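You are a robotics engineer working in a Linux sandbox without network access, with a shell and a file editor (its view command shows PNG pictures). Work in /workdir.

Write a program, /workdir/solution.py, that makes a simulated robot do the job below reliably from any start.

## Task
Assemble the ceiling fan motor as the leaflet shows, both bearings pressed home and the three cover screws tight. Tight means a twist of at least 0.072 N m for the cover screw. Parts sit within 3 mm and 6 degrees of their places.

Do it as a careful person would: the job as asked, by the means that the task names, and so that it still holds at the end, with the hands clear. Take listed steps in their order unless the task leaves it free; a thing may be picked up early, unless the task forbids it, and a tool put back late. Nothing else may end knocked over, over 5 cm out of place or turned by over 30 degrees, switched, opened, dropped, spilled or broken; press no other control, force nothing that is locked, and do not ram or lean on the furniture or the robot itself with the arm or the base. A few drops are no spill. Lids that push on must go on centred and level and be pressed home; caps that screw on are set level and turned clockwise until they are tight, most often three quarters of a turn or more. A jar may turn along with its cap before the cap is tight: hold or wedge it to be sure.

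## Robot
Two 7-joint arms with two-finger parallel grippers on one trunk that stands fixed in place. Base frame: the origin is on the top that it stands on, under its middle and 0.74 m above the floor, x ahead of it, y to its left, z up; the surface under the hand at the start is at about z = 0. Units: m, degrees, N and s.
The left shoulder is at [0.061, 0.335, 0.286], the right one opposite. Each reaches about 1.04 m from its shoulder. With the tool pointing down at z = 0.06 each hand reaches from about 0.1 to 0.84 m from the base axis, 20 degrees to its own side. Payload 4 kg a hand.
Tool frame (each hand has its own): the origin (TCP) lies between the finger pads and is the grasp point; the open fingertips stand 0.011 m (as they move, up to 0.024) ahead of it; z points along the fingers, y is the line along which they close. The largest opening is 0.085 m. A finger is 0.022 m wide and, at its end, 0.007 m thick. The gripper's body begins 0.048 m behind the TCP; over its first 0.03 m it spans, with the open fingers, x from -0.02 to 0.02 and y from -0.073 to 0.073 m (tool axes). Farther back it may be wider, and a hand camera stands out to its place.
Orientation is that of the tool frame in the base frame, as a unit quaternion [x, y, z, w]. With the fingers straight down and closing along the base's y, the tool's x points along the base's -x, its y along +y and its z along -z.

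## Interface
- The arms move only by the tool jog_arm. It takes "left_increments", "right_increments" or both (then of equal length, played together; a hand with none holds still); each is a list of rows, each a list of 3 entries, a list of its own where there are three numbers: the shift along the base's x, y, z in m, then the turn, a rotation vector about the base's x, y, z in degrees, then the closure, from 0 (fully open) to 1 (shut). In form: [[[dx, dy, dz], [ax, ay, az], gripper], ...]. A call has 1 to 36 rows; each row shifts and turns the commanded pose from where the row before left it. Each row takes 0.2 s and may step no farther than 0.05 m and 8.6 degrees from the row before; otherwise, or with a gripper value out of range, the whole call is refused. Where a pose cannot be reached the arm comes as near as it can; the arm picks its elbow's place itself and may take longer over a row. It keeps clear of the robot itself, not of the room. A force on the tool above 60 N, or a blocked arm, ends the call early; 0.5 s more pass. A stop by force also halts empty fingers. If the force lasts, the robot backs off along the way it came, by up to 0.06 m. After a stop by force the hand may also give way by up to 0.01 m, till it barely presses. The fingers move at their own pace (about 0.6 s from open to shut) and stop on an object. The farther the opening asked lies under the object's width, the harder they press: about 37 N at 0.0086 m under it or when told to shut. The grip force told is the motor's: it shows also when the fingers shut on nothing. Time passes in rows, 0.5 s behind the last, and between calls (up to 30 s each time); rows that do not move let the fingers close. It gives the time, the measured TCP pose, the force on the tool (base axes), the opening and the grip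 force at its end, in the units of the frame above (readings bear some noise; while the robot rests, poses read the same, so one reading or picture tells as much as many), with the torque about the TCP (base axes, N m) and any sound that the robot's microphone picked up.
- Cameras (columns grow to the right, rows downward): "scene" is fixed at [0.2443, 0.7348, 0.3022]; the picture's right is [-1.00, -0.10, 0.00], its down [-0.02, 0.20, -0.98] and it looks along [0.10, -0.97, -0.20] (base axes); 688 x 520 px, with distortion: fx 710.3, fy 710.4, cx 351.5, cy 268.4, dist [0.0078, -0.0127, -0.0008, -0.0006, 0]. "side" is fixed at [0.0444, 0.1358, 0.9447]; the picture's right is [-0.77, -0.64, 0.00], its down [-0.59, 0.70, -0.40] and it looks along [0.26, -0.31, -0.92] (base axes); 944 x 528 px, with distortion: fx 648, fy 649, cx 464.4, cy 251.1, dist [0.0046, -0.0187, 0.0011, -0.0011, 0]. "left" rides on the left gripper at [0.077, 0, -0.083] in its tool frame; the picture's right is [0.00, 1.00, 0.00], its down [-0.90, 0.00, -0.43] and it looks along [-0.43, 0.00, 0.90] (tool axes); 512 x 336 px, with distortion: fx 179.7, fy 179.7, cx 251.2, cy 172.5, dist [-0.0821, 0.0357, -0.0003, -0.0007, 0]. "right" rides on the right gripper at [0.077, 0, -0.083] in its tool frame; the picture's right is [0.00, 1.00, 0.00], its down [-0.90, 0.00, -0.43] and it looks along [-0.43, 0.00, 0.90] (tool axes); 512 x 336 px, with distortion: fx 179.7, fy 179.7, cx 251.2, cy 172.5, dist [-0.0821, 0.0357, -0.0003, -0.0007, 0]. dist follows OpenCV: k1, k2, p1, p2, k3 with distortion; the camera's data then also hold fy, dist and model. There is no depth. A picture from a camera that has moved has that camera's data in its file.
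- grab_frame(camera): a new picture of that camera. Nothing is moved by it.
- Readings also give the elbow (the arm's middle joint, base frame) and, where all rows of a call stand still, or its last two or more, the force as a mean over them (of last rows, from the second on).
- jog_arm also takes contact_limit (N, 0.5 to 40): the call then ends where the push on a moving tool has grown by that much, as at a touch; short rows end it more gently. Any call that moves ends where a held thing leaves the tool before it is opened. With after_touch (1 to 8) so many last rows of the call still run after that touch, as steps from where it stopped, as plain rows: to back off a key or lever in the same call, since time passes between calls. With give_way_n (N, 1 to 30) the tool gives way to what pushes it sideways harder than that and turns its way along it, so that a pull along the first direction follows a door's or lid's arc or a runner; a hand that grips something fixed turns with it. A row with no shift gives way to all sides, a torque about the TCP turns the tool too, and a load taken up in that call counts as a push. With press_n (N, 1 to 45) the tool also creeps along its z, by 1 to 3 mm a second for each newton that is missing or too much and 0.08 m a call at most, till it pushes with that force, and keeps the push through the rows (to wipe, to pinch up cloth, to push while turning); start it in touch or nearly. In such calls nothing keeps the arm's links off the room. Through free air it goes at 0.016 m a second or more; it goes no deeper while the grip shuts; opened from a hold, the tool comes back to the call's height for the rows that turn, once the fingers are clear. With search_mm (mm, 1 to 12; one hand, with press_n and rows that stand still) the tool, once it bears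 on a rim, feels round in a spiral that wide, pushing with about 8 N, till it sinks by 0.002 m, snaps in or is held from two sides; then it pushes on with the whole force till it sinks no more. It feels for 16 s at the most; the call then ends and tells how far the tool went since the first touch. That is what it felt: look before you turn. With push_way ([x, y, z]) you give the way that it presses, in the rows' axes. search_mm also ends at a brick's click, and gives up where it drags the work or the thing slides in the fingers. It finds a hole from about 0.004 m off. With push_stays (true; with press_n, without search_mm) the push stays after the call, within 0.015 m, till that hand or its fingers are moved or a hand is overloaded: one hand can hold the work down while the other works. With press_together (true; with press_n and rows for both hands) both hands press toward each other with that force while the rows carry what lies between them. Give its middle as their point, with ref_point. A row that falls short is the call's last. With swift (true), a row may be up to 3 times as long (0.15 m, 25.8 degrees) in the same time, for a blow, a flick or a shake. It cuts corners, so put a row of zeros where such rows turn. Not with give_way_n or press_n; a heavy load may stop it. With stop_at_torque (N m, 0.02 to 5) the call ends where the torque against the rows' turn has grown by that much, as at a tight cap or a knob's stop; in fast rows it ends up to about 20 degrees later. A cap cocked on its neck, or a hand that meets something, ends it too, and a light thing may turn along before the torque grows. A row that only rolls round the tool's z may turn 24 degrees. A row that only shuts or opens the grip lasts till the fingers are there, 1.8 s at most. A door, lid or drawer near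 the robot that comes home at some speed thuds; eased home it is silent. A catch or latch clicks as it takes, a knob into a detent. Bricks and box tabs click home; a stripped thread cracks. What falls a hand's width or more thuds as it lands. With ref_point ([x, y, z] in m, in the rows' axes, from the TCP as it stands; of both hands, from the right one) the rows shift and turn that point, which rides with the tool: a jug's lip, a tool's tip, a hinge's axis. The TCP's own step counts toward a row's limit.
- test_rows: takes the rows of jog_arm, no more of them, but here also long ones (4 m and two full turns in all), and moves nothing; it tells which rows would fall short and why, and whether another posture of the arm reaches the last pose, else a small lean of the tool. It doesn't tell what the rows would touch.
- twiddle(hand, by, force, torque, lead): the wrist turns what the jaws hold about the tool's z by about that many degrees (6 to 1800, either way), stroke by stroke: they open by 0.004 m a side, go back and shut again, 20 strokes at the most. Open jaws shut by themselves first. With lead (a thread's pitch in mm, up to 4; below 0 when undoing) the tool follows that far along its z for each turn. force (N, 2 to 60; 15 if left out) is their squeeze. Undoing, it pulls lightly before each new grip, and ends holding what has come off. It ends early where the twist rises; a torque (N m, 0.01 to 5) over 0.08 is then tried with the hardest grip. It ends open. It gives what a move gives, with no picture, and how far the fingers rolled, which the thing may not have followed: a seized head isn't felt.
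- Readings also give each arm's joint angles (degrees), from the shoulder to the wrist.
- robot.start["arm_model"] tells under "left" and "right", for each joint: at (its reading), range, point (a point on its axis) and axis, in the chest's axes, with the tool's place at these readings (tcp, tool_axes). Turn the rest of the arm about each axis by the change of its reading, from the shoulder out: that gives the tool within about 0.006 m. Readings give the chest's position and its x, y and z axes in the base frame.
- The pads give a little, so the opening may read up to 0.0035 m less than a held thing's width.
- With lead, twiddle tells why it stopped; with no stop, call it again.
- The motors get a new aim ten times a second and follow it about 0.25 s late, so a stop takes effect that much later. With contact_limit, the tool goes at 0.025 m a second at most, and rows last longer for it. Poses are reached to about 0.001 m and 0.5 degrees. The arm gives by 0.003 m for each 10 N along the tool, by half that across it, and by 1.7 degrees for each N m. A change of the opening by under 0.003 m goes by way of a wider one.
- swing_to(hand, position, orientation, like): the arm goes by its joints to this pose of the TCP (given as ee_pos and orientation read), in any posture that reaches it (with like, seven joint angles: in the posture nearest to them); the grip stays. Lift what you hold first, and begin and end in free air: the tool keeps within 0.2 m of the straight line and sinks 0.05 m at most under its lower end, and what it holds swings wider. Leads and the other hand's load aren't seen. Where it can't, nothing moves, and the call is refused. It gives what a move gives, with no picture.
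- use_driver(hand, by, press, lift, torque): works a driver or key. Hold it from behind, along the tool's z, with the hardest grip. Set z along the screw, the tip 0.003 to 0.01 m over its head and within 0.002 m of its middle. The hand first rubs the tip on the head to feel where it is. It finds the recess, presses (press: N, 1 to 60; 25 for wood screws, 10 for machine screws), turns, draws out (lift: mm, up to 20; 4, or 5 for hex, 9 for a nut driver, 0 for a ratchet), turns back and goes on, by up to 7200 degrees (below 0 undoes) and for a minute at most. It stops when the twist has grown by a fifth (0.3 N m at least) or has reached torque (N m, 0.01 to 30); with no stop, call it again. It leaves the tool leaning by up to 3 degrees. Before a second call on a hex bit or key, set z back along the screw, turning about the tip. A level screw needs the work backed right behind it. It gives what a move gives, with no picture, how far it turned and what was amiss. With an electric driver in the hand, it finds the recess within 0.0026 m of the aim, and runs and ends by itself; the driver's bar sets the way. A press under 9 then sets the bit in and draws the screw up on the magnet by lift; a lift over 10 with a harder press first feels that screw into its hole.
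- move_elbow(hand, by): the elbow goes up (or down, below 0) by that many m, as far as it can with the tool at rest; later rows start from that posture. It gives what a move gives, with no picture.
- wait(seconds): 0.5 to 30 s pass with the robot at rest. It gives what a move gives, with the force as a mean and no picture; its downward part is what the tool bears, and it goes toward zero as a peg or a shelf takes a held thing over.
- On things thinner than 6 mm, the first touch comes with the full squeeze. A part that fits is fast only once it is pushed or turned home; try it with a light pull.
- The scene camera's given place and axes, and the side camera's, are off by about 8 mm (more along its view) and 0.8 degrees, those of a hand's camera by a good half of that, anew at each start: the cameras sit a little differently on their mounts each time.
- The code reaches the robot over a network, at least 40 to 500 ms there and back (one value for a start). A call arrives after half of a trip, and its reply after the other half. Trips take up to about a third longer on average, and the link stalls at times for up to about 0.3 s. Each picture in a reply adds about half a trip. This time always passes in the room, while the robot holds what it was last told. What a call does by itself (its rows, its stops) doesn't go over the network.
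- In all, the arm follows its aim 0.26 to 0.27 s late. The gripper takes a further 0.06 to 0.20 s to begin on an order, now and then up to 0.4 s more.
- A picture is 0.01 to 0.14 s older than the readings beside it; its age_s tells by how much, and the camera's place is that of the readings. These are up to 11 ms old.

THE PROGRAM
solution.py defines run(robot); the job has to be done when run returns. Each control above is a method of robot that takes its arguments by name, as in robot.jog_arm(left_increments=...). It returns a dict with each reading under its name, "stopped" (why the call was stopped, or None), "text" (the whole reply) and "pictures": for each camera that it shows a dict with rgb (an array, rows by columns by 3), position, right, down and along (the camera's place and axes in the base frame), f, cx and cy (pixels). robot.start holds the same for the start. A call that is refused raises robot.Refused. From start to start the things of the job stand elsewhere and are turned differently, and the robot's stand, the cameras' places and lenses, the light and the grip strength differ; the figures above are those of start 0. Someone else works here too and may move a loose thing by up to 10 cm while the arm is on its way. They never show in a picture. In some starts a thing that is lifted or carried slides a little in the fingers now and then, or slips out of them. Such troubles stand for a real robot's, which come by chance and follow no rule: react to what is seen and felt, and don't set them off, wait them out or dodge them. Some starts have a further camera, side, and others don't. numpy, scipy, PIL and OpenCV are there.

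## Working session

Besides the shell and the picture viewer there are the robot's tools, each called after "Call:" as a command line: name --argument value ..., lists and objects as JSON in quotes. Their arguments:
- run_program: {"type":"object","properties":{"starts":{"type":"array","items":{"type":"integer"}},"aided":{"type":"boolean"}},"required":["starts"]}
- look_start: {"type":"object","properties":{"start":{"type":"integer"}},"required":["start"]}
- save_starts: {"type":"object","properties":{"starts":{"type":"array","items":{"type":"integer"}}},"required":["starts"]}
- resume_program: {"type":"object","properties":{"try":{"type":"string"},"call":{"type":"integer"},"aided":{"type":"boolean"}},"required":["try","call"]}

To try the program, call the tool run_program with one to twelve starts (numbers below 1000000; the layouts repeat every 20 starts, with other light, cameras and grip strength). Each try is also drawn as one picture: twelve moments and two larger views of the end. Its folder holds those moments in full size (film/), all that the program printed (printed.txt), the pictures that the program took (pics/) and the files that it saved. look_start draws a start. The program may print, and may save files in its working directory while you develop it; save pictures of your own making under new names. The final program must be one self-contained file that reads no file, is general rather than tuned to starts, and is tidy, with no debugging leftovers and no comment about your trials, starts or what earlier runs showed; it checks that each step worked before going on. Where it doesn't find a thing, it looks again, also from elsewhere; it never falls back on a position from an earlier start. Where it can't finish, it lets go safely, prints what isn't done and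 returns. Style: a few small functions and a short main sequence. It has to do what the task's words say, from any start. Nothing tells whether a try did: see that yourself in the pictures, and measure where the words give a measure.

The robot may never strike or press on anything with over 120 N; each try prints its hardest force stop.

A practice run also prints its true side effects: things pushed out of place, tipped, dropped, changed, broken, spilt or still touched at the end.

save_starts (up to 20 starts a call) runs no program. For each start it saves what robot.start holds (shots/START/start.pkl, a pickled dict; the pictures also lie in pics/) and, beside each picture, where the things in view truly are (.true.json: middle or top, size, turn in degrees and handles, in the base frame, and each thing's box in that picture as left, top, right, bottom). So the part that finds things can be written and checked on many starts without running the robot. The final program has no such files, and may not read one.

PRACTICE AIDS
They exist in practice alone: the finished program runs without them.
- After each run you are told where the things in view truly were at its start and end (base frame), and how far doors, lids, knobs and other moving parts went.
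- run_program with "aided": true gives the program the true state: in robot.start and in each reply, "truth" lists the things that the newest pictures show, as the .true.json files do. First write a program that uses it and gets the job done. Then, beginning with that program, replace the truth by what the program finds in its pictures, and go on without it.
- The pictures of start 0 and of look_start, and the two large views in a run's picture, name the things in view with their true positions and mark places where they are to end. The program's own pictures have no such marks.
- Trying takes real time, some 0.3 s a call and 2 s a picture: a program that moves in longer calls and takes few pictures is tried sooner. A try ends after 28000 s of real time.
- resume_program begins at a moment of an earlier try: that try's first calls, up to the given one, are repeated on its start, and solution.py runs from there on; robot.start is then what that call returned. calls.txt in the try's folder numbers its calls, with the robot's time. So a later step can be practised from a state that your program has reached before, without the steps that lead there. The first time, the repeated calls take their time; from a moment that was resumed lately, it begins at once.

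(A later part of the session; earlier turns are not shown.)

View /workdir/v/a.png

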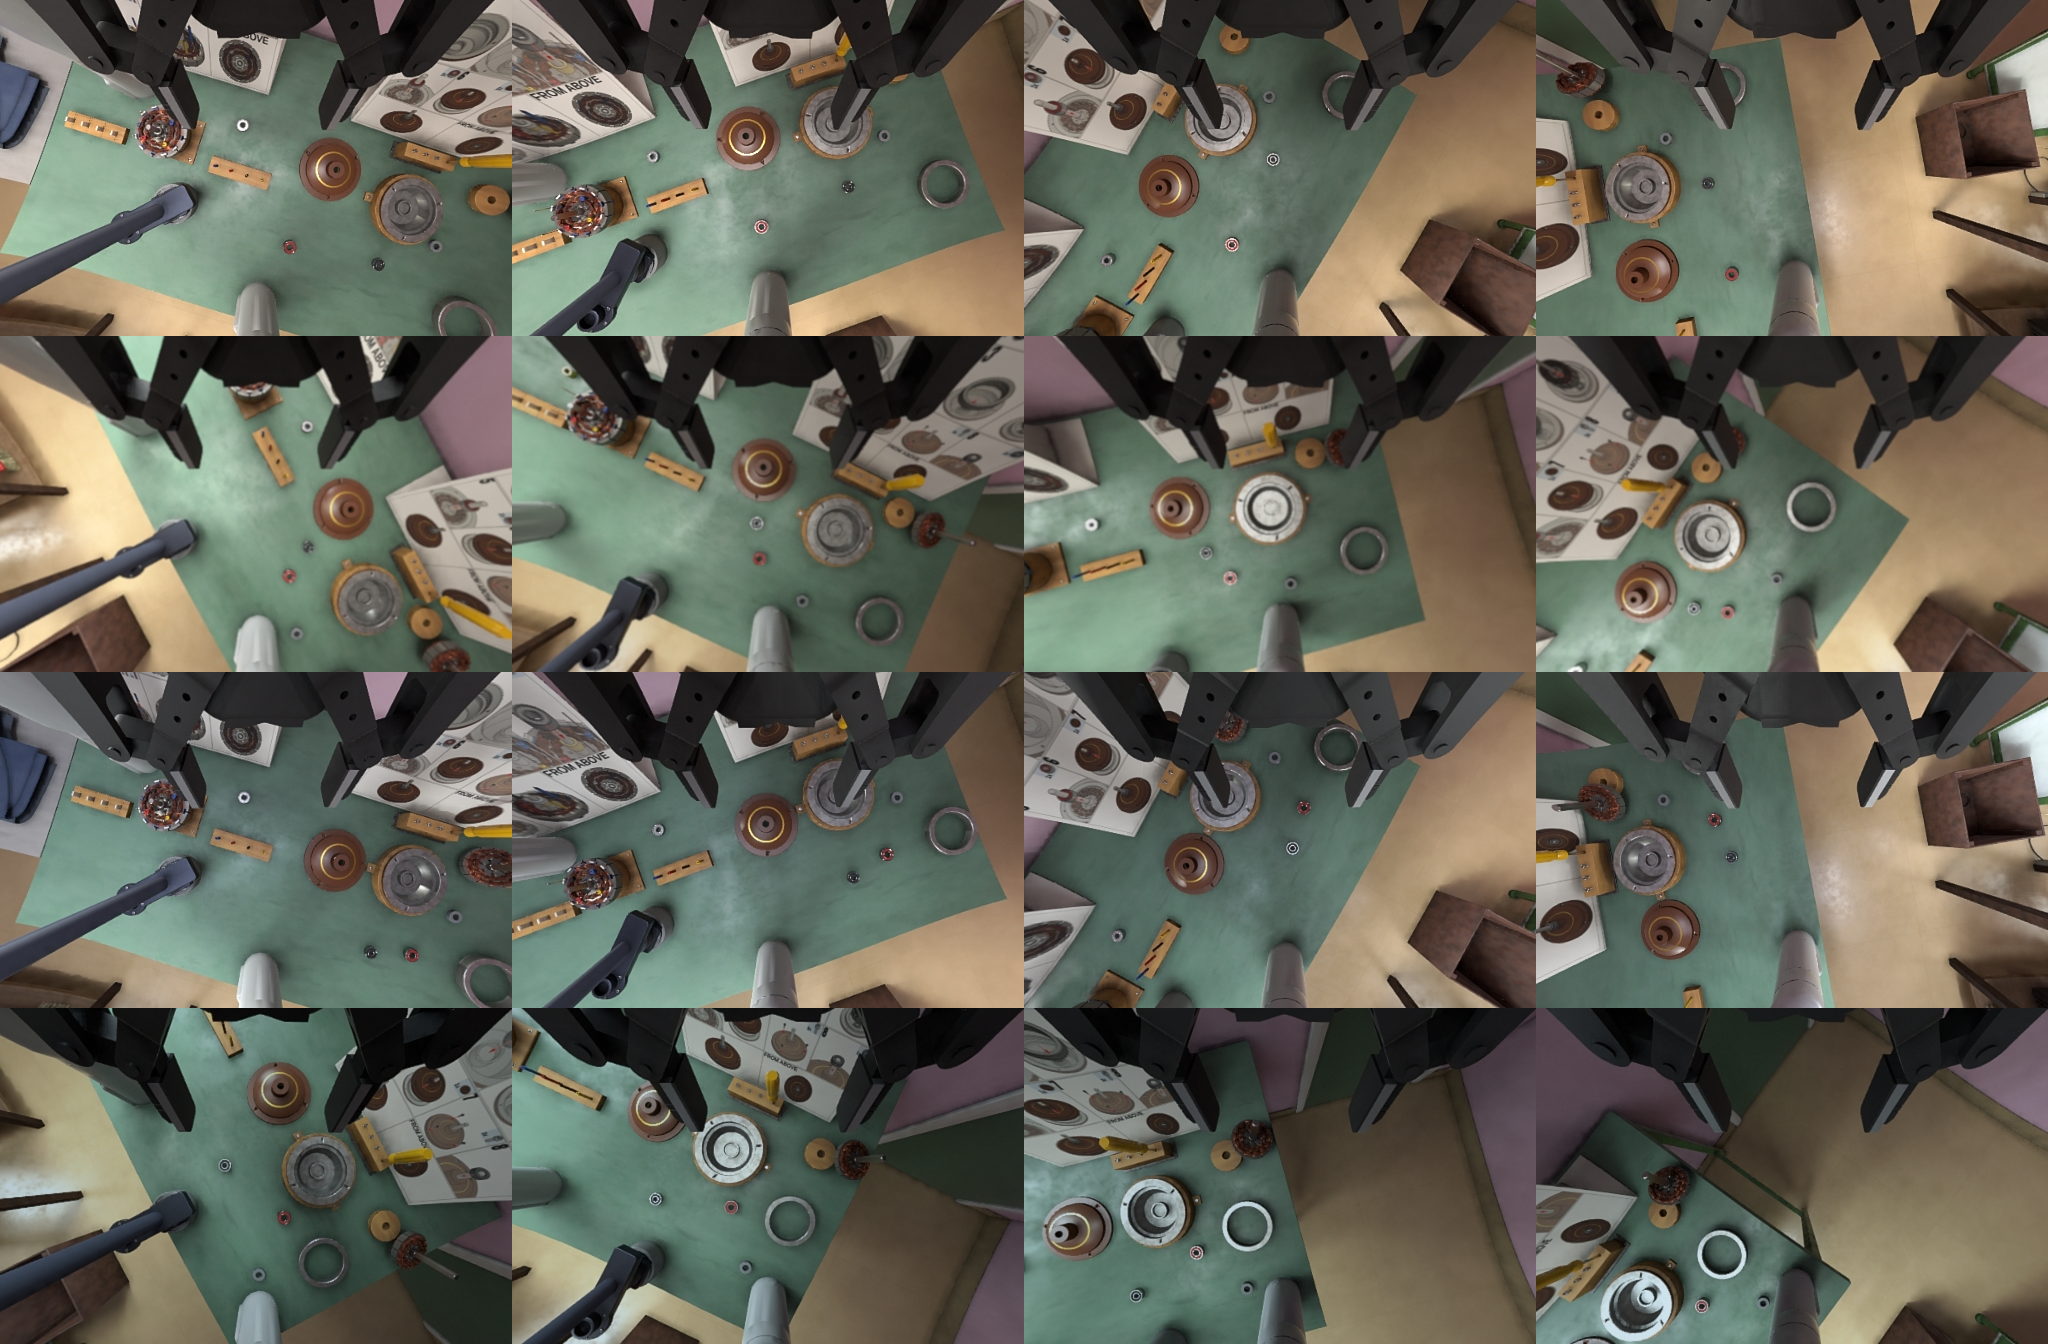

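```bash
cd /workdir && ls && cat lib0.py && cat vw.py && cat ba0.py && cat tab.py
```

```text
ba0.py
lib0.py
m0.pkl
pics
runs
shots
solution.py
start0
t1.py
t2.py
t3.py
t4.py
tab.py
v
vw.py
import numpy as np, cv2, pickle
from scipy.spatial.transform import Rotation as Rot
DOWN = Rot.from_quat([0,1,0,0])
def down(yaw=0.0, pitch=0.0):
    return Rot.from_euler('z', yaw, degrees=True) * Rot.from_euler('y', -pitch, degrees=True) * DOWN
class Bot:
    def __init__(s, robot):
        s.r = robot; s.last = robot.start; s.grip = {'left':0.0,'right':0.0}; s.n=0
    def pos(s,h): return np.array(s.last[h+'_ee_pos'],float)
    def rot(s,h): return Rot.from_quat(s.last[h+'_orientation'])
    def force(s,h): return np.array(s.last[h+'_contact_force'],float)
    def jog(s,h,rows,**k):
        s.last = s.r.jog_arm(**{h+'_increments':rows},**k); return s.last
    def move(s,h,p=None,R=None,g=None,step=0.045,turn=8.0,**k):
        p0,R0=s.pos(h),s.rot(h)
        d=(np.array(p,float)-p0) if p is not None else np.zeros(3)
        a=(R*R0.inv()).as_rotvec(degrees=True) if R is not None else np.zeros(3)
        if g is not None: s.grip[h]=g
        n=int(max(1,np.ceil(np.linalg.norm(d)/step),np.ceil(np.linalg.norm(a)/turn)))
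        rows=[[(d/n).tolist(),(a/n).tolist(),s.grip[h]]]*n
        for i in range(0,n,36):
            r=s.jog(h,rows[i:i+36],**k)
            if r['stopped']: break
        return r
    def snap(s,cam,name):
        r=s.r.grab_frame(camera=cam); p=r['pictures'][cam]
        pickle.dump({'pic':p,'read':{k:v for k,v in r.items() if k!='pictures'}},open(name+'.pkl','wb'))
        return p
def st(b,h,tag=''):
    r=b.last; print(tag,r['t'],r[h+'_ee_pos'],np.round((b.rot(h)*DOWN.inv()).as_rotvec(degrees=True),1),'F',r[h+'_contact_force'],'T',r[h+'_ft_torque'],'w',r[h+'_grip_width'],r[h+'_grip_force'],(r['stopped'] or '')[:60],[ (k,v) for k,v in r.items() if not k.startswith(('left','right','chest','stopped')) and k not in('t','text','pictures','stopped','truth')])
def tru(b,name,show=True):
    t=[t for t in b.last['truth'] if name in t['name']]
    if show: print('   TRUE',[(x['name'],x['centre'],x['yaw'],x['tilt'],x['foot_top_z']) for x in t])
    return t
def tip(w): return float(np.interp(w,[0,0.013,0.032,0.043,0.06,0.085],[0.0239,0.0243,0.0237,0.0223,0.0189,0.011]))
def G(w): return 1-w/0.085
def settle(b,h,p,R=None,tol=0.0005,n=6,**k):
    b.move(h,p,R,**k)
    for i in range(n):
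        e=np.array(p)-b.pos(h)
        if np.linalg.norm(e)<tol: break
        b.move(h,b.pos(h)+0.8*e)
def still(b,h,n=3,g=None,**k):
    if g is not None: b.grip[h]=g
    return b.jog(h,[[[0,0,0],[0,0,0],b.grip[h]]]*n,**k)
def up(b,h,dz,**k): return b.move(h,b.pos(h)+[0,0,dz],**k)
def lower(b,h,z,lim=4,step=0.002,tag='touch'):
    p=b.pos(h); b.move(h,[p[0],p[1],z],contact_limit=lim,step=step); st(b,h,tag)
def pick(b,h,name,z,w,opening,yaw=0,off=(0,0),hi=0.2,i=0):
    p=tru(b,name,0)[i]['centre']
    b.move(h,[p[0]+off[0],p[1]+off[1],hi],down(yaw),g=G(opening)); b.snap(h,name[:5]+'0');p=tru(b,name,0)[i]['centre']
    b.move(h,[p[0]+off[0],p[1]+off[1],z+tip(w)+0.03],down(yaw)); b.snap(h,name[:5]+'1');p=tru(b,name)[i]['centre']
    settle(b,h,[p[0]+off[0],p[1]+off[1],z+tip(w)],down(yaw)); st(b,h,'at')
    still(b,h,4,g=1); st(b,h,'grip')
    up(b,h,0.03,step=0.006); st(b,h,'lift'); b.snap(h,name[:5]+'2'); tru(b,name)
def over(b,h,name,C,z0,z1,R=None,off=(0,0)):
    b.move(h,[C[0]+off[0],C[1]+off[1],z0],R); b.snap(h,name[:5]+'3'); p=tru(b,name)[0]['centre']
    settle(b,h,[*(b.pos(h)[:2]+C-p[:2]),z1]); b.snap(h,name[:5]+'4'); tru(b,name)
import pickle,cv2,numpy as np,sys,glob
def load(run,n): return pickle.load(open(f'{run}/{n}.pkl','rb'))
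def sheet(ims,cols,out):
    h=max(i.shape[0] for i in ims); w=max(i.shape[1] for i in ims)
    ims=[cv2.copyMakeBorder(i,0,h-i.shape[0],0,w-i.shape[1],cv2.BORDER_CONSTANT) for i in ims]
    while len(ims)%cols: ims.append(np.zeros_like(ims[0]))
    cv2.imwrite(out,np.vstack([np.hstack(ims[i:i+cols]) for i in range(0,len(ims),cols)]))
def crop(run,n,half=(110,90),z=3,c=(251,172)):
    im=load(run,n)['pic']['rgb'][:,:,::-1]
    im=im[max(0,c[1]-half[1]):c[1]+half[1],c[0]-half[0]:c[0]+half[0]]
    im=cv2.resize(cv2.rotate(im.copy(),cv2.ROTATE_180),None,fx=z,fy=z,interpolation=cv2.INTER_CUBIC)
    cv2.putText(im,n,(4,18),0,0.6,(0,255,255),2); return im
import numpy as np, cv2, pickle
from scipy.spatial.transform import Rotation as Rot
from scipy.optimize import least_squares
from scipy.ndimage import map_coordinates
from vw import *
class View:
    def __init__(s,pic):
        s.rgb=pic['rgb']; s.img=np.sqrt(pic['rgb'].astype(np.float32)*255) if 0 else pic['rgb'].astype(np.float32)
        s.p0=np.array(pic['position']); 
        s.R0=Rot.from_matrix(np.array([pic['right'],pic['down'],pic['along']]).T).as_matrix()
        s.f=np.array([pic['f'],pic['fy']]); s.c=np.array([pic['cx'],pic['cy']]); s.k=np.array(pic['dist'])
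    def project(s,P,m):
        q=(P-s.p0)@s.R0-m[:3]
        q=q@Rot.from_rotvec(m[3:6]).as_matrix()
        x,y=q[...,0]/q[...,2],q[...,1]/q[...,2]; r2=x*x+y*y; k=s.k.copy(); f=s.f; c=s.c
        if len(m)>6: f=f*(1+m[6]); c=c+m[7:9]*100; k[0]+=m[9]
        g=1+k[0]*r2+k[1]*r2*r2
        u=x*g+2*k[2]*x*y+k[3]*(r2+2*x*x); v=y*g+k[2]*(r2+2*y*y)+2*k[3]*x*y
        return np.stack([u,v],-1)*f+c
    def sample(s,uv):
        return cv2.remap(s.img,uv[...,0].astype(np.float32),uv[...,1].astype(np.float32),cv2.INTER_CUBIC,borderMode=cv2.BORDER_REPLICATE)
def circ(c,r,z,a): return np.stack([c[0]+r*np.cos(a),c[1]+r*np.sin(a),np.full_like(a,z)],-1)
def edges(v,m,c,r,z,w,n=90):
    a=np.linspace(0,2*np.pi,n,endpoint=False)
    p=v.project(circ(c,r,z,a),m); t=v.project(circ(c,r,z,a+0.01),m)-p
    nn=np.stack([t[:,1],-t[:,0]],-1); nn/=np.linalg.norm(nn,axis=1)[:,None]
    o=np.arange(-w-0.5,w+0.51,0.25)
    tt=np.stack([-nn[:,1],nn[:,0]],-1)
    prof=sum(v.sample(p[:,None]+nn[:,None]*o[None,:,None]+tt[:,None]*d) for d in (-1,0,1))/3
    g=np.linalg.norm(prof[:,4:]-prof[:,:-4],axis=-1); oo=o[2:-2]
    i=g.argmax(1); ok=(i>0)&(i<len(oo)-1)&(g.max(1)>12)
    i=np.clip(i,1,len(oo)-2); k=np.arange(n)
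    d=0.5*(g[k,i-1]-g[k,i+1])/(g[k,i-1]-2*g[k,i]+g[k,i+1]-1e-9)
    e=p+nn*(oo[i]+0.25*d)[:,None]
    ok&=(e[:,1]>2)&(e[:,1]<205)&(e[:,0]>2)&(e[:,0]<509)|((e[:,1]>=205)&(e[:,1]<280)&(abs(e[:,0]-251)<55))
    return a[ok],e[ok],nn[ok]
def fit(views,c,circles,m,free_m=True,ws=(4,3,2,1.5,1.5),fixc=False,fixz=None):
    c=np.array(c,float); circles=np.array(circles,float); m=np.array(m,float); nm=len(m)
    for it,w in enumerate(ws):
        obs=[(v,j,*edges(v,m,c,*circles[j],w)) for v in views for j in range(len(circles))]
        def res(x,split=False):
            mm=x[:nm] if free_m else m
            cc=x[nm:nm+2]; cs=x[nm+2:].reshape(-1,2)
            r=[((v.project(circ(cc,*cs[j],a),mm)-e)*nn).sum(1) for v,j,a,e,nn in obs]
            if split: return r
            return np.concatenate(r+[(cs-circles).ravel()*(1e4 if it<1 else 10),(x[:nm]-m)*1])
        x=least_squares(res,np.r_[m,c,circles.ravel()],loss='cauchy',f_scale=w/5,x_scale=0.001).x
        if free_m: m=x[:nm]
        c=x[nm:nm+2]; circles=x[nm+2:].reshape(-1,2)
    r=res(x,True)
    print('m',np.round(m[:3]*1000,2),np.round(np.degrees(m[3:6]),3),m[6:],'c',np.round(c*1000,2))
    for j in range(len(circles)):
        rr=np.concatenate([q for q,o in zip(r,obs) if o[1]==j]); print('  r,z',np.round(circles[j]*1000,2),'n',len(rr),'mad %.2f'%np.median(abs(rr)))
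    return m,c,circles
def overlay(v,m,c,circles,half=(120,100),z=4,ctr=(251,172)):
    im=cv2.resize(v.rgb[:,:,::-1],None,fx=z,fy=z,interpolation=cv2.INTER_CUBIC)
    for r,zz in circles:
        for p in v.project(circ(c,r,zz,np.linspace(0,6.283,60)),m): cv2.circle(im,tuple(np.round((p+0.5)*z-0.5).astype(int).tolist()),1,(255,0,255),-1)
    return cv2.rotate(im[(ctr[1]-half[1])*z:(ctr[1]+half[1])*z,(ctr[0]-half[0])*z:(ctr[0]+half[0])*z].copy(),cv2.ROTATE_180)
import json,glob,pickle,numpy as np
for s in range(20):
    th={}
    cams=[]
    for f in sorted(glob.glob(f'shots/{s}/pics/*.true.json')):
        cams.append(f.split('_')[-1].split('.')[0])
        for t in json.load(open(f))['things']:
            th[(t['name'],tuple(t['centre']))]=t
    st=pickle.load(open(f'shots/{s}/start.pkl','rb'))
    print('=== start',s,len(cams), 'L',st['left_ee_pos'],'R',st['right_ee_pos'], 'scene',st['pictures']['scene']['position'])
    out=[]
    for k in sorted(th):
        t=th[k]
        if 'sleeve' in k[0] or k[0]=='cover screw' or 'screwdr' in k[0]: continue
        out.append('%s(%.3f,%.3f,%.3f|%d|%d)'%(''.join(w[:3] for w in t['name'].split()),*t['centre'],t['yaw'],t['tilt']))
    print('    ',' '.join(out))
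```

```bash
cd /workdir && python tab.py; ls shots/0 shots/0/pics; ls runs; tail -60 solution.py
```

```text
=== start 0 4 L [0.536, 0.0897, 0.3035] R [0.4658, -0.2807, 0.2968] scene [0.2443 0.7348 0.3022]
     ceifanmotlea(0.637,-0.080,0.133|-90|0) gredussea(0.231,-0.133,0.005|180|0) larredbea(0.187,0.086,0.006|75|0) lowmotcov(0.360,-0.080,0.018|-90|0) rotrin(0.251,-0.306,0.009|102|0) shibea(0.440,0.400,0.005|-90|0) smablabea(0.201,0.006,0.005|68|0) stablo(0.430,-0.264,0.008|-81|0) uppmotcov(0.415,0.145,0.021|-70|0) wousta(0.430,-0.264,0.061|-81|0)
=== start 1 4 L [0.4354, 0.1479, 0.312] R [0.4078, -0.2124, 0.3514] scene [0.0597 0.7484 0.3509]
     ceifanmotlea(0.637,-0.080,0.133|-90|0) gredussea(0.465,-0.225,0.005|-128|0) larredbea(0.204,-0.091,0.006|-160|0) lowmotcov(0.360,-0.080,0.018|-90|0) rotrin(0.204,-0.280,0.009|20|0) smablabea(0.240,0.102,0.005|-173|0) stablo(0.448,-0.332,0.008|-109|0) uppmotcov(0.419,0.141,0.021|-74|0) wousta(0.448,-0.332,0.061|-109|0)
=== start 2 4 L [0.452, -0.085, 0.2807] R [0.4197, -0.4659, 0.3478] scene [-0.1798 -0.8679  0.7507]
     gredussea(0.151,-0.381,0.005|120|0) larredbea(0.208,-0.230,0.006|-36|0) lowmotcov(0.360,-0.380,0.018|-90|0) rotrin(0.187,-0.592,0.009|164|0) shibea(0.440,0.100,0.005|-90|0) smablabea(0.288,-0.184,0.005|179|0) uppmotcov(0.423,-0.142,0.021|-79|0) wousta(0.459,-0.609,0.056|-86|19)
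=== start 3 4 L [0.4599, -0.0086, 0.3602] R [0.4163, -0.4692, 0.3231] scene [ 0.8398 -0.959   0.7487]
     ceifanmotlea(0.708,-0.094,0.133|-45|0) gredussea(0.591,-0.449,0.005|-77|0) larredbea(0.439,-0.487,0.006|-173|0) lowmotcov(0.523,-0.297,0.018|-45|0) rotrin(0.570,-0.620,0.009|57|0) shibea(0.240,0.099,0.005|-45|0) smablabea(0.345,-0.430,0.005|101|0) uppmotcov(0.375,-0.161,0.021|57|0) wousta(0.703,-0.347,0.056|-118|19)
=== start 4 4 L [0.4511, 0.0888, 0.2651] R [0.4477, -0.3081, 0.3128] scene [-0.0576  0.3859  0.8986]
     ceifanmotlea(0.633,-0.068,0.133|-90|0) gredussea(0.102,-0.246,0.005|139|0) larredbea(0.229,-0.145,0.006|-35|0) lowmotcov(0.360,-0.080,0.018|-90|0) rotrin(0.263,-0.294,0.009|-158|0) smablabea(0.159,0.043,0.005|-87|0) stablo(0.450,-0.290,0.008|-90|0) uppmotcov(0.369,0.144,0.021|-82|0) wousta(0.472,-0.374,0.056|-107|19)
=== start 5 4 L [0.439, 0.1355, 0.3369] R [0.4319, -0.3301, 0.3173] scene [0.4973 0.678  0.5352]
     ceifanmotlea(0.637,-0.080,0.133|-90|0) gredussea(0.435,-0.210,0.005|-154|0) larredbea(0.212,-0.011,0.006|86|0) lowmotcov(0.360,-0.080,0.018|-90|0) rotrin(0.218,-0.261,0.009|-85|0) smablabea(0.125,-0.057,0.005|20|0) stablo(0.454,-0.292,0.008|-94|0) uppmotcov(0.287,0.138,0.021|106|0) wousta(0.445,-0.372,0.056|68|19)
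=== start 6 4 L [0.4599, -0.0041, 0.3599] R [0.4332, -0.6153, 0.2856] scene [ 0.6815 -0.8686  0.9049]
     ceifanmotlea(0.715,-0.098,0.133|-44|0) gredussea(0.375,-0.490,0.005|-91|0) larredbea(0.276,-0.241,0.006|-8|0) lowmotcov(0.523,-0.297,0.018|-45|0) rotrin(0.518,-0.592,0.009|-89|0) shibea(0.240,0.099,0.005|-45|0) smablabea(0.212,-0.141,0.005|47|0) uppmotcov(0.409,-0.138,0.021|-137|0) wousta(0.765,-0.431,0.056|93|19)
=== start 7 4 L [0.4596, -0.0188, 0.3601] R [0.4445, -0.5723, 0.2613] scene [-0.0058  0.2119  0.8202]
     ceifanmotlea(0.637,-0.380,0.133|-90|0) gredussea(0.178,-0.370,0.005|-19|0) larredbea(0.181,-0.124,0.006|11|0) lowmotcov(0.360,-0.380,0.018|-90|0) rotrin(0.172,-0.599,0.009|-20|0) smablabea(0.191,-0.255,0.005|157|0) stablo(0.437,-0.606,0.008|-104|0) uppmotcov(0.363,-0.123,0.021|-84|0) wousta(0.437,-0.606,0.061|-104|0)
=== start 8 4 L [0.4537, -0.0752, 0.36] R [0.4452, -0.6343, 0.2685] scene [-0.1515 -0.9817  0.675 ]
     ceifanmotlea(0.637,-0.380,0.133|-90|0) gredussea(0.133,-0.398,0.005|57|0) larredbea(0.174,-0.312,0.006|140|0) lowmotcov(0.360,-0.380,0.018|-90|0) rotrin(0.163,-0.570,0.009|28|0) smablabea(0.251,-0.238,0.005|-26|0) stablo(0.471,-0.532,0.008|-107|0) uppmotcov(0.411,-0.178,0.021|81|0) wousta(0.415,-0.609,0.056|65|19)
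=== start 9 4 L [0.4592, -0.0174, 0.36] R [0.4608, -0.5248, 0.3396] scene [ 0.8375 -1.3578  1.4148]
     ceifanmotlea(0.717,-0.100,0.133|-43|0) gredussea(0.495,-0.445,0.005|-78|0) larredbea(0.221,-0.361,0.006|129|0) lowmotcov(0.523,-0.297,0.018|-45|0) rotrin(0.589,-0.619,0.009|-111|0) shibea(0.240,0.099,0.005|-45|0) smablabea(0.311,-0.338,0.005|167|0) stablo(0.736,-0.399,0.008|-35|0) uppmotcov(0.385,-0.112,0.021|-34|0) wousta(0.736,-0.399,0.061|-35|0)
=== start 10 4 L [0.4448, 0.1169, 0.3098] R [0.487, -0.2417, 0.269] scene [-0.2246  0.3841  0.7395]
     ceifanmotlea(0.638,-0.077,0.133|-90|0) gredussea(0.149,-0.131,0.005|115|0) larredbea(0.262,0.046,0.006|60|0) lowmotcov(0.360,-0.080,0.018|-90|0) rotrin(0.269,-0.289,0.009|-93|0) smablabea(0.245,0.244,0.005|-71|0) stablo(0.450,-0.290,0.008|-90|0) uppmotcov(0.431,0.129,0.021|85|0) wousta(0.444,-0.370,0.056|-137|19)
=== start 11 4 L [0.3665, 0.0846, 0.3282] R [0.3618, -0.2846, 0.3288] scene [0.6125 0.4532 0.7145]
     ceifanmotlea(0.637,-0.080,0.133|-90|0) gredussea(0.113,-0.046,0.005|50|0) larredbea(0.222,0.155,0.006|47|0) lowmotcov(0.360,-0.080,0.018|-90|0) rotrin(0.292,-0.305,0.009|112|0) smablabea(0.226,-0.124,0.005|115|0) stablo(0.456,-0.262,0.008|-92|0) uppmotcov(0.412,0.154,0.021|-76|0) wousta(0.456,-0.262,0.061|-92|0)
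=== start 12 4 L [0.4515, 0.0865, 0.2851] R [0.4582, -0.2924, 0.3173] scene [0.4696 0.6823 0.4877]
     ceifanmotlea(0.637,-0.080,0.133|-90|0) gredussea(0.139,-0.133,0.005|1|0) larredbea(0.121,0.116,0.006|130|0) lowmotcov(0.360,-0.080,0.018|-90|0) rotrin(0.236,-0.296,0.009|-176|0) smablabea(0.187,0.049,0.005|10|0) stablo(0.470,-0.272,0.008|-116|0) uppmotcov(0.367,0.162,0.021|-178|0) wousta(0.412,-0.309,0.056|176|19)
=== start 13 4 L [0.3674, 0.0813, 0.3301] R [0.4198, -0.1879, 0.3285] scene [-0.0964 -0.3888  0.8298]
     ceifanmotlea(0.637,-0.080,0.133|-90|0) gredussea(0.210,-0.078,0.005|-77|0) larredbea(0.175,-0.015,0.006|17|0) lowmotcov(0.360,-0.080,0.018|-90|0) rotrin(0.223,-0.257,0.009|-6|0) smablabea(0.239,0.032,0.005|-122|0) stablo(0.461,-0.290,0.008|-69|0) uppmotcov(0.408,0.172,0.021|-76|0) wousta(0.374,-0.277,0.056|-25|19)
=== start 14 4 L [0.369, -0.0729, 0.36] R [0.4112, -0.5848, 0.3247] scene [ 0.8148 -1.4111  0.918 ]
     ceifanmotlea(0.719,-0.101,0.133|-45|0) gredussea(0.554,-0.433,0.005|126|0) larredbea(0.201,-0.241,0.006|157|0) lowmotcov(0.523,-0.297,0.018|-45|0) rotrin(0.508,-0.631,0.009|58|0) shibea(0.240,0.099,0.005|-45|0) smablabea(0.391,-0.402,0.005|-70|0) uppmotcov(0.393,-0.111,0.021|-33|0) wousta(0.813,-0.442,0.056|110|19)
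=== start 15 4 L [0.4565, 0.0563, 0.2609] R [0.5067, -0.3521, 0.2527] scene [0.2593 0.7762 0.3303]
     ceifanmotlea(0.638,-0.086,0.133|-92|0) gredussea(0.236,-0.144,0.005|-82|0) larredbea(0.256,0.087,0.006|-117|0) lowmotcov(0.360,-0.080,0.018|-90|0) rotrin(0.235,-0.284,0.009|-172|0) smablabea(0.160,-0.044,0.005|-39|0) stablo(0.467,-0.320,0.008|-92|0) uppmotcov(0.424,0.140,0.021|80|0) wousta(0.443,-0.253,0.056|64|19)
=== start 16 4 L [0.4485, 0.101, 0.2547] R [0.4812, -0.3872, 0.3117] scene [0.2668 0.7863 0.3405]
     ceifanmotlea(0.638,-0.092,0.133|-91|0) gredussea(0.217,0.024,0.005|15|0) larredbea(0.243,0.078,0.006|-85|0) lowmotcov(0.360,-0.080,0.018|-90|0) rotrin(0.265,-0.278,0.009|110|0) smablabea(0.194,-0.109,0.005|56|0) stablo(0.474,-0.308,0.008|-101|0) uppmotcov(0.400,0.162,0.021|-75|0) wousta(0.444,-0.237,0.056|82|19)
=== start 17 4 L [0.3737, -0.0444, 0.3565] R [0.4012, -0.4989, 0.3591] scene [-0.0646 -0.0701  0.797 ]
     gredussea(0.407,-0.397,0.005|32|0) larredbea(0.309,-0.370,0.006|-138|0) lowmotcov(0.523,-0.297,0.018|-45|0) rotrin(0.456,-0.559,0.009|-146|0) shibea(0.240,0.099,0.005|-45|0) smablabea(0.291,-0.273,0.005|-140|0) uppmotcov(0.374,-0.116,0.021|-48|0) wousta(0.717,-0.463,0.058|25|0)
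=== start 18 4 L [0.4593, 0.0244, 0.3604] R [0.4617, -0.3798, 0.3181] scene [-0.0358 -0.5181  0.8481]
     ceifanmotlea(0.637,-0.130,0.133|-90|0) gredussea(0.498,-0.235,0.005|-34|0) larredbea(0.202,0.173,0.006|-172|0) lowmotcov(0.360,-0.130,0.018|-90|0) rotrin(0.284,-0.361,0.009|135|0) smablabea(0.434,-0.255,0.005|-79|0) stablo(0.459,-0.361,0.008|-65|0) uppmotcov(0.407,0.113,0.021|100|0) wousta(0.459,-0.361,0.061|-65|0)
=== start 19 4 L [0.4378, 0.1398, 0.2934] R [0.4558, -0.296, 0.3463] scene [-0.0609  0.3622  0.8821]
     ceifanmotlea(0.637,-0.073,0.133|-89|0) gredussea(0.294,0.043,0.005|-101|0) larredbea(0.210,0.115,0.006|38|0) lowmotcov(0.360,-0.080,0.018|-90|0) rotrin(0.186,-0.220,0.009|-89|0) smablabea(0.237,-0.116,0.005|12|0) stablo(0.475,-0.291,0.008|-89|0) uppmotcov(0.424,0.181,0.021|-90|0) wousta(0.427,-0.358,0.056|-18|19)
shots/0:
pics
start.pkl

shots/0/pics:
000_left.json
000_left.png
000_left.true.json
000_right.json
000_right.png
000_right.true.json
000_scene.json
000_scene.png
000_scene.true.json
000_side.json
000_side.png
000_side.true.json
002_start0
003_start0
004_start0
005_start0
006_start0
007_start0
008_start0
009_start0
010_start0
011_start14
011_start2
011_start3
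011_start4
    def move(s,h,p=None,R=None,g=None,step=0.045,turn=8.0,**k):
        p0,R0=s.pos(h),s.rot(h)
        d=(np.array(p,float)-p0) if p is not None else np.zeros(3)
        a=(R*R0.inv()).as_rotvec(degrees=True) if R is not None else np.zeros(3)
        if g is not None: s.grip[h]=g
        n=int(max(1,np.ceil(np.linalg.norm(d)/step),np.ceil(np.linalg.norm(a)/turn)))
        rows=[[(d/n).tolist(),(a/n).tolist(),s.grip[h]]]*n
        for i in range(0,n,36):
            r=s.jog(h,rows[i:i+36],**k)
            if r['stopped']: break
        return r
    def snap(s,cam,name):
        r=s.r.grab_frame(camera=cam); p=r['pictures'][cam]
        pickle.dump({'pic':p,'read':{k:v for k,v in r.items() if k!='pictures'}},open(name+'.pkl','wb'))
        return p
def st(b,h,tag=''):
    r=b.last; print(tag,r['t'],r[h+'_ee_pos'],np.round((b.rot(h)*DOWN.inv()).as_rotvec(degrees=True),1),'F',r[h+'_contact_force'],'T',r[h+'_ft_torque'],'w',r[h+'_grip_width'],r[h+'_grip_force'],(r['stopped'] or '')[:60],[ (k,v) for k,v in r.items() if not k.startswith(('left','right','chest','stopped')) and k not in('t','text','pictures','stopped','truth')])
def tru(b,name,show=True):
    t=[t for t in b.last['truth'] if name in t['name']]
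    if show: print('   TRUE',[(x['name'],x['centre'],x['yaw'],x['tilt'],x['foot_top_z']) for x in t])
    return t
def tip(w): return float(np.interp(w,[0,0.013,0.032,0.043,0.06,0.085],[0.0239,0.0243,0.0237,0.0223,0.0189,0.011]))
def G(w): return 1-w/0.085
def settle(b,h,p,R=None,tol=0.0005,n=6,**k):
    b.move(h,p,R,**k)
    for i in range(n):
        e=np.array(p)-b.pos(h)
        if np.linalg.norm(e)<tol: break
        b.move(h,b.pos(h)+0.8*e)
def still(b,h,n=3,g=None,**k):
    if g is not None: b.grip[h]=g
    return b.jog(h,[[[0,0,0],[0,0,0],b.grip[h]]]*n,**k)
def up(b,h,dz,**k): return b.move(h,b.pos(h)+[0,0,dz],**k)
def lower(b,h,z,lim=4,step=0.002,tag='touch'):
    p=b.pos(h); b.move(h,[p[0],p[1],z],contact_limit=lim,step=step); st(b,h,tag)
def pick(b,h,name,z,w,opening,yaw=0,off=(0,0),hi=0.2,i=0):
    p=tru(b,name,0)[i]['centre']
    b.move(h,[p[0]+off[0],p[1]+off[1],hi],down(yaw),g=G(opening)); b.snap(h,name[:5]+'0');p=tru(b,name,0)[i]['centre']
    b.move(h,[p[0]+off[0],p[1]+off[1],z+tip(w)+0.03],down(yaw)); b.snap(h,name[:5]+'1');p=tru(b,name)[i]['centre']
    settle(b,h,[p[0]+off[0],p[1]+off[1],z+tip(w)],down(yaw)); st(b,h,'at')
    still(b,h,4,g=1); st(b,h,'grip')
    up(b,h,0.03,step=0.006); st(b,h,'lift'); b.snap(h,name[:5]+'2'); tru(b,name)
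def over(b,h,name,C,z0,z1,R=None,off=(0,0)):
    b.move(h,[C[0]+off[0],C[1]+off[1],z0],R); b.snap(h,name[:5]+'3'); p=tru(b,name)[0]['centre']
    settle(b,h,[*(b.pos(h)[:2]+C-p[:2]),z1]); b.snap(h,name[:5]+'4'); tru(b,name)
import time
def run(robot):
    b=Bot(robot); h='right'
    print(time.time())
    up(b,'left',0.42-b.pos('left')[2]); b.move('left',[0.34,0.235,0.42]); st(b,'left'); print(b.last['left_elbow'],b.last['left_joint angles'])
    up(b,h,0.40-b.pos(h)[2])
    S=np.array([0.06,-0.335]); i=0
    for az,r in ((-55,0.33),(-15,0.36),(25,0.36),(62,0.40)):
        a=np.radians(az); p=S+r*np.array([np.cos(a),np.sin(a)])
        b.move(h,[*p,0.36],down(az,-25)); st(b,h); print(b.last['right_elbow'],b.last['right_joint angles']); b.snap(h,'sv%d'%i); i+=1
    r=robot.test_rows(right_increments=[[[0.1,0,-0.1],[0,0,0],0],[[-0.3,-0.3,-0.15],[0,0,90],0],[[0,0,0],[0,0,100],0]])
    print({k:v for k,v in r.items() if not k.startswith(('left','right','chest','truth'))})
    r=robot.test_rows(right_increments=[[[0.1,0,-0.1],[0,0,0],0]])
    print({k:v for k,v in r.items() if not k.startswith(('left','right','chest','truth'))})
    print(time.time())
```

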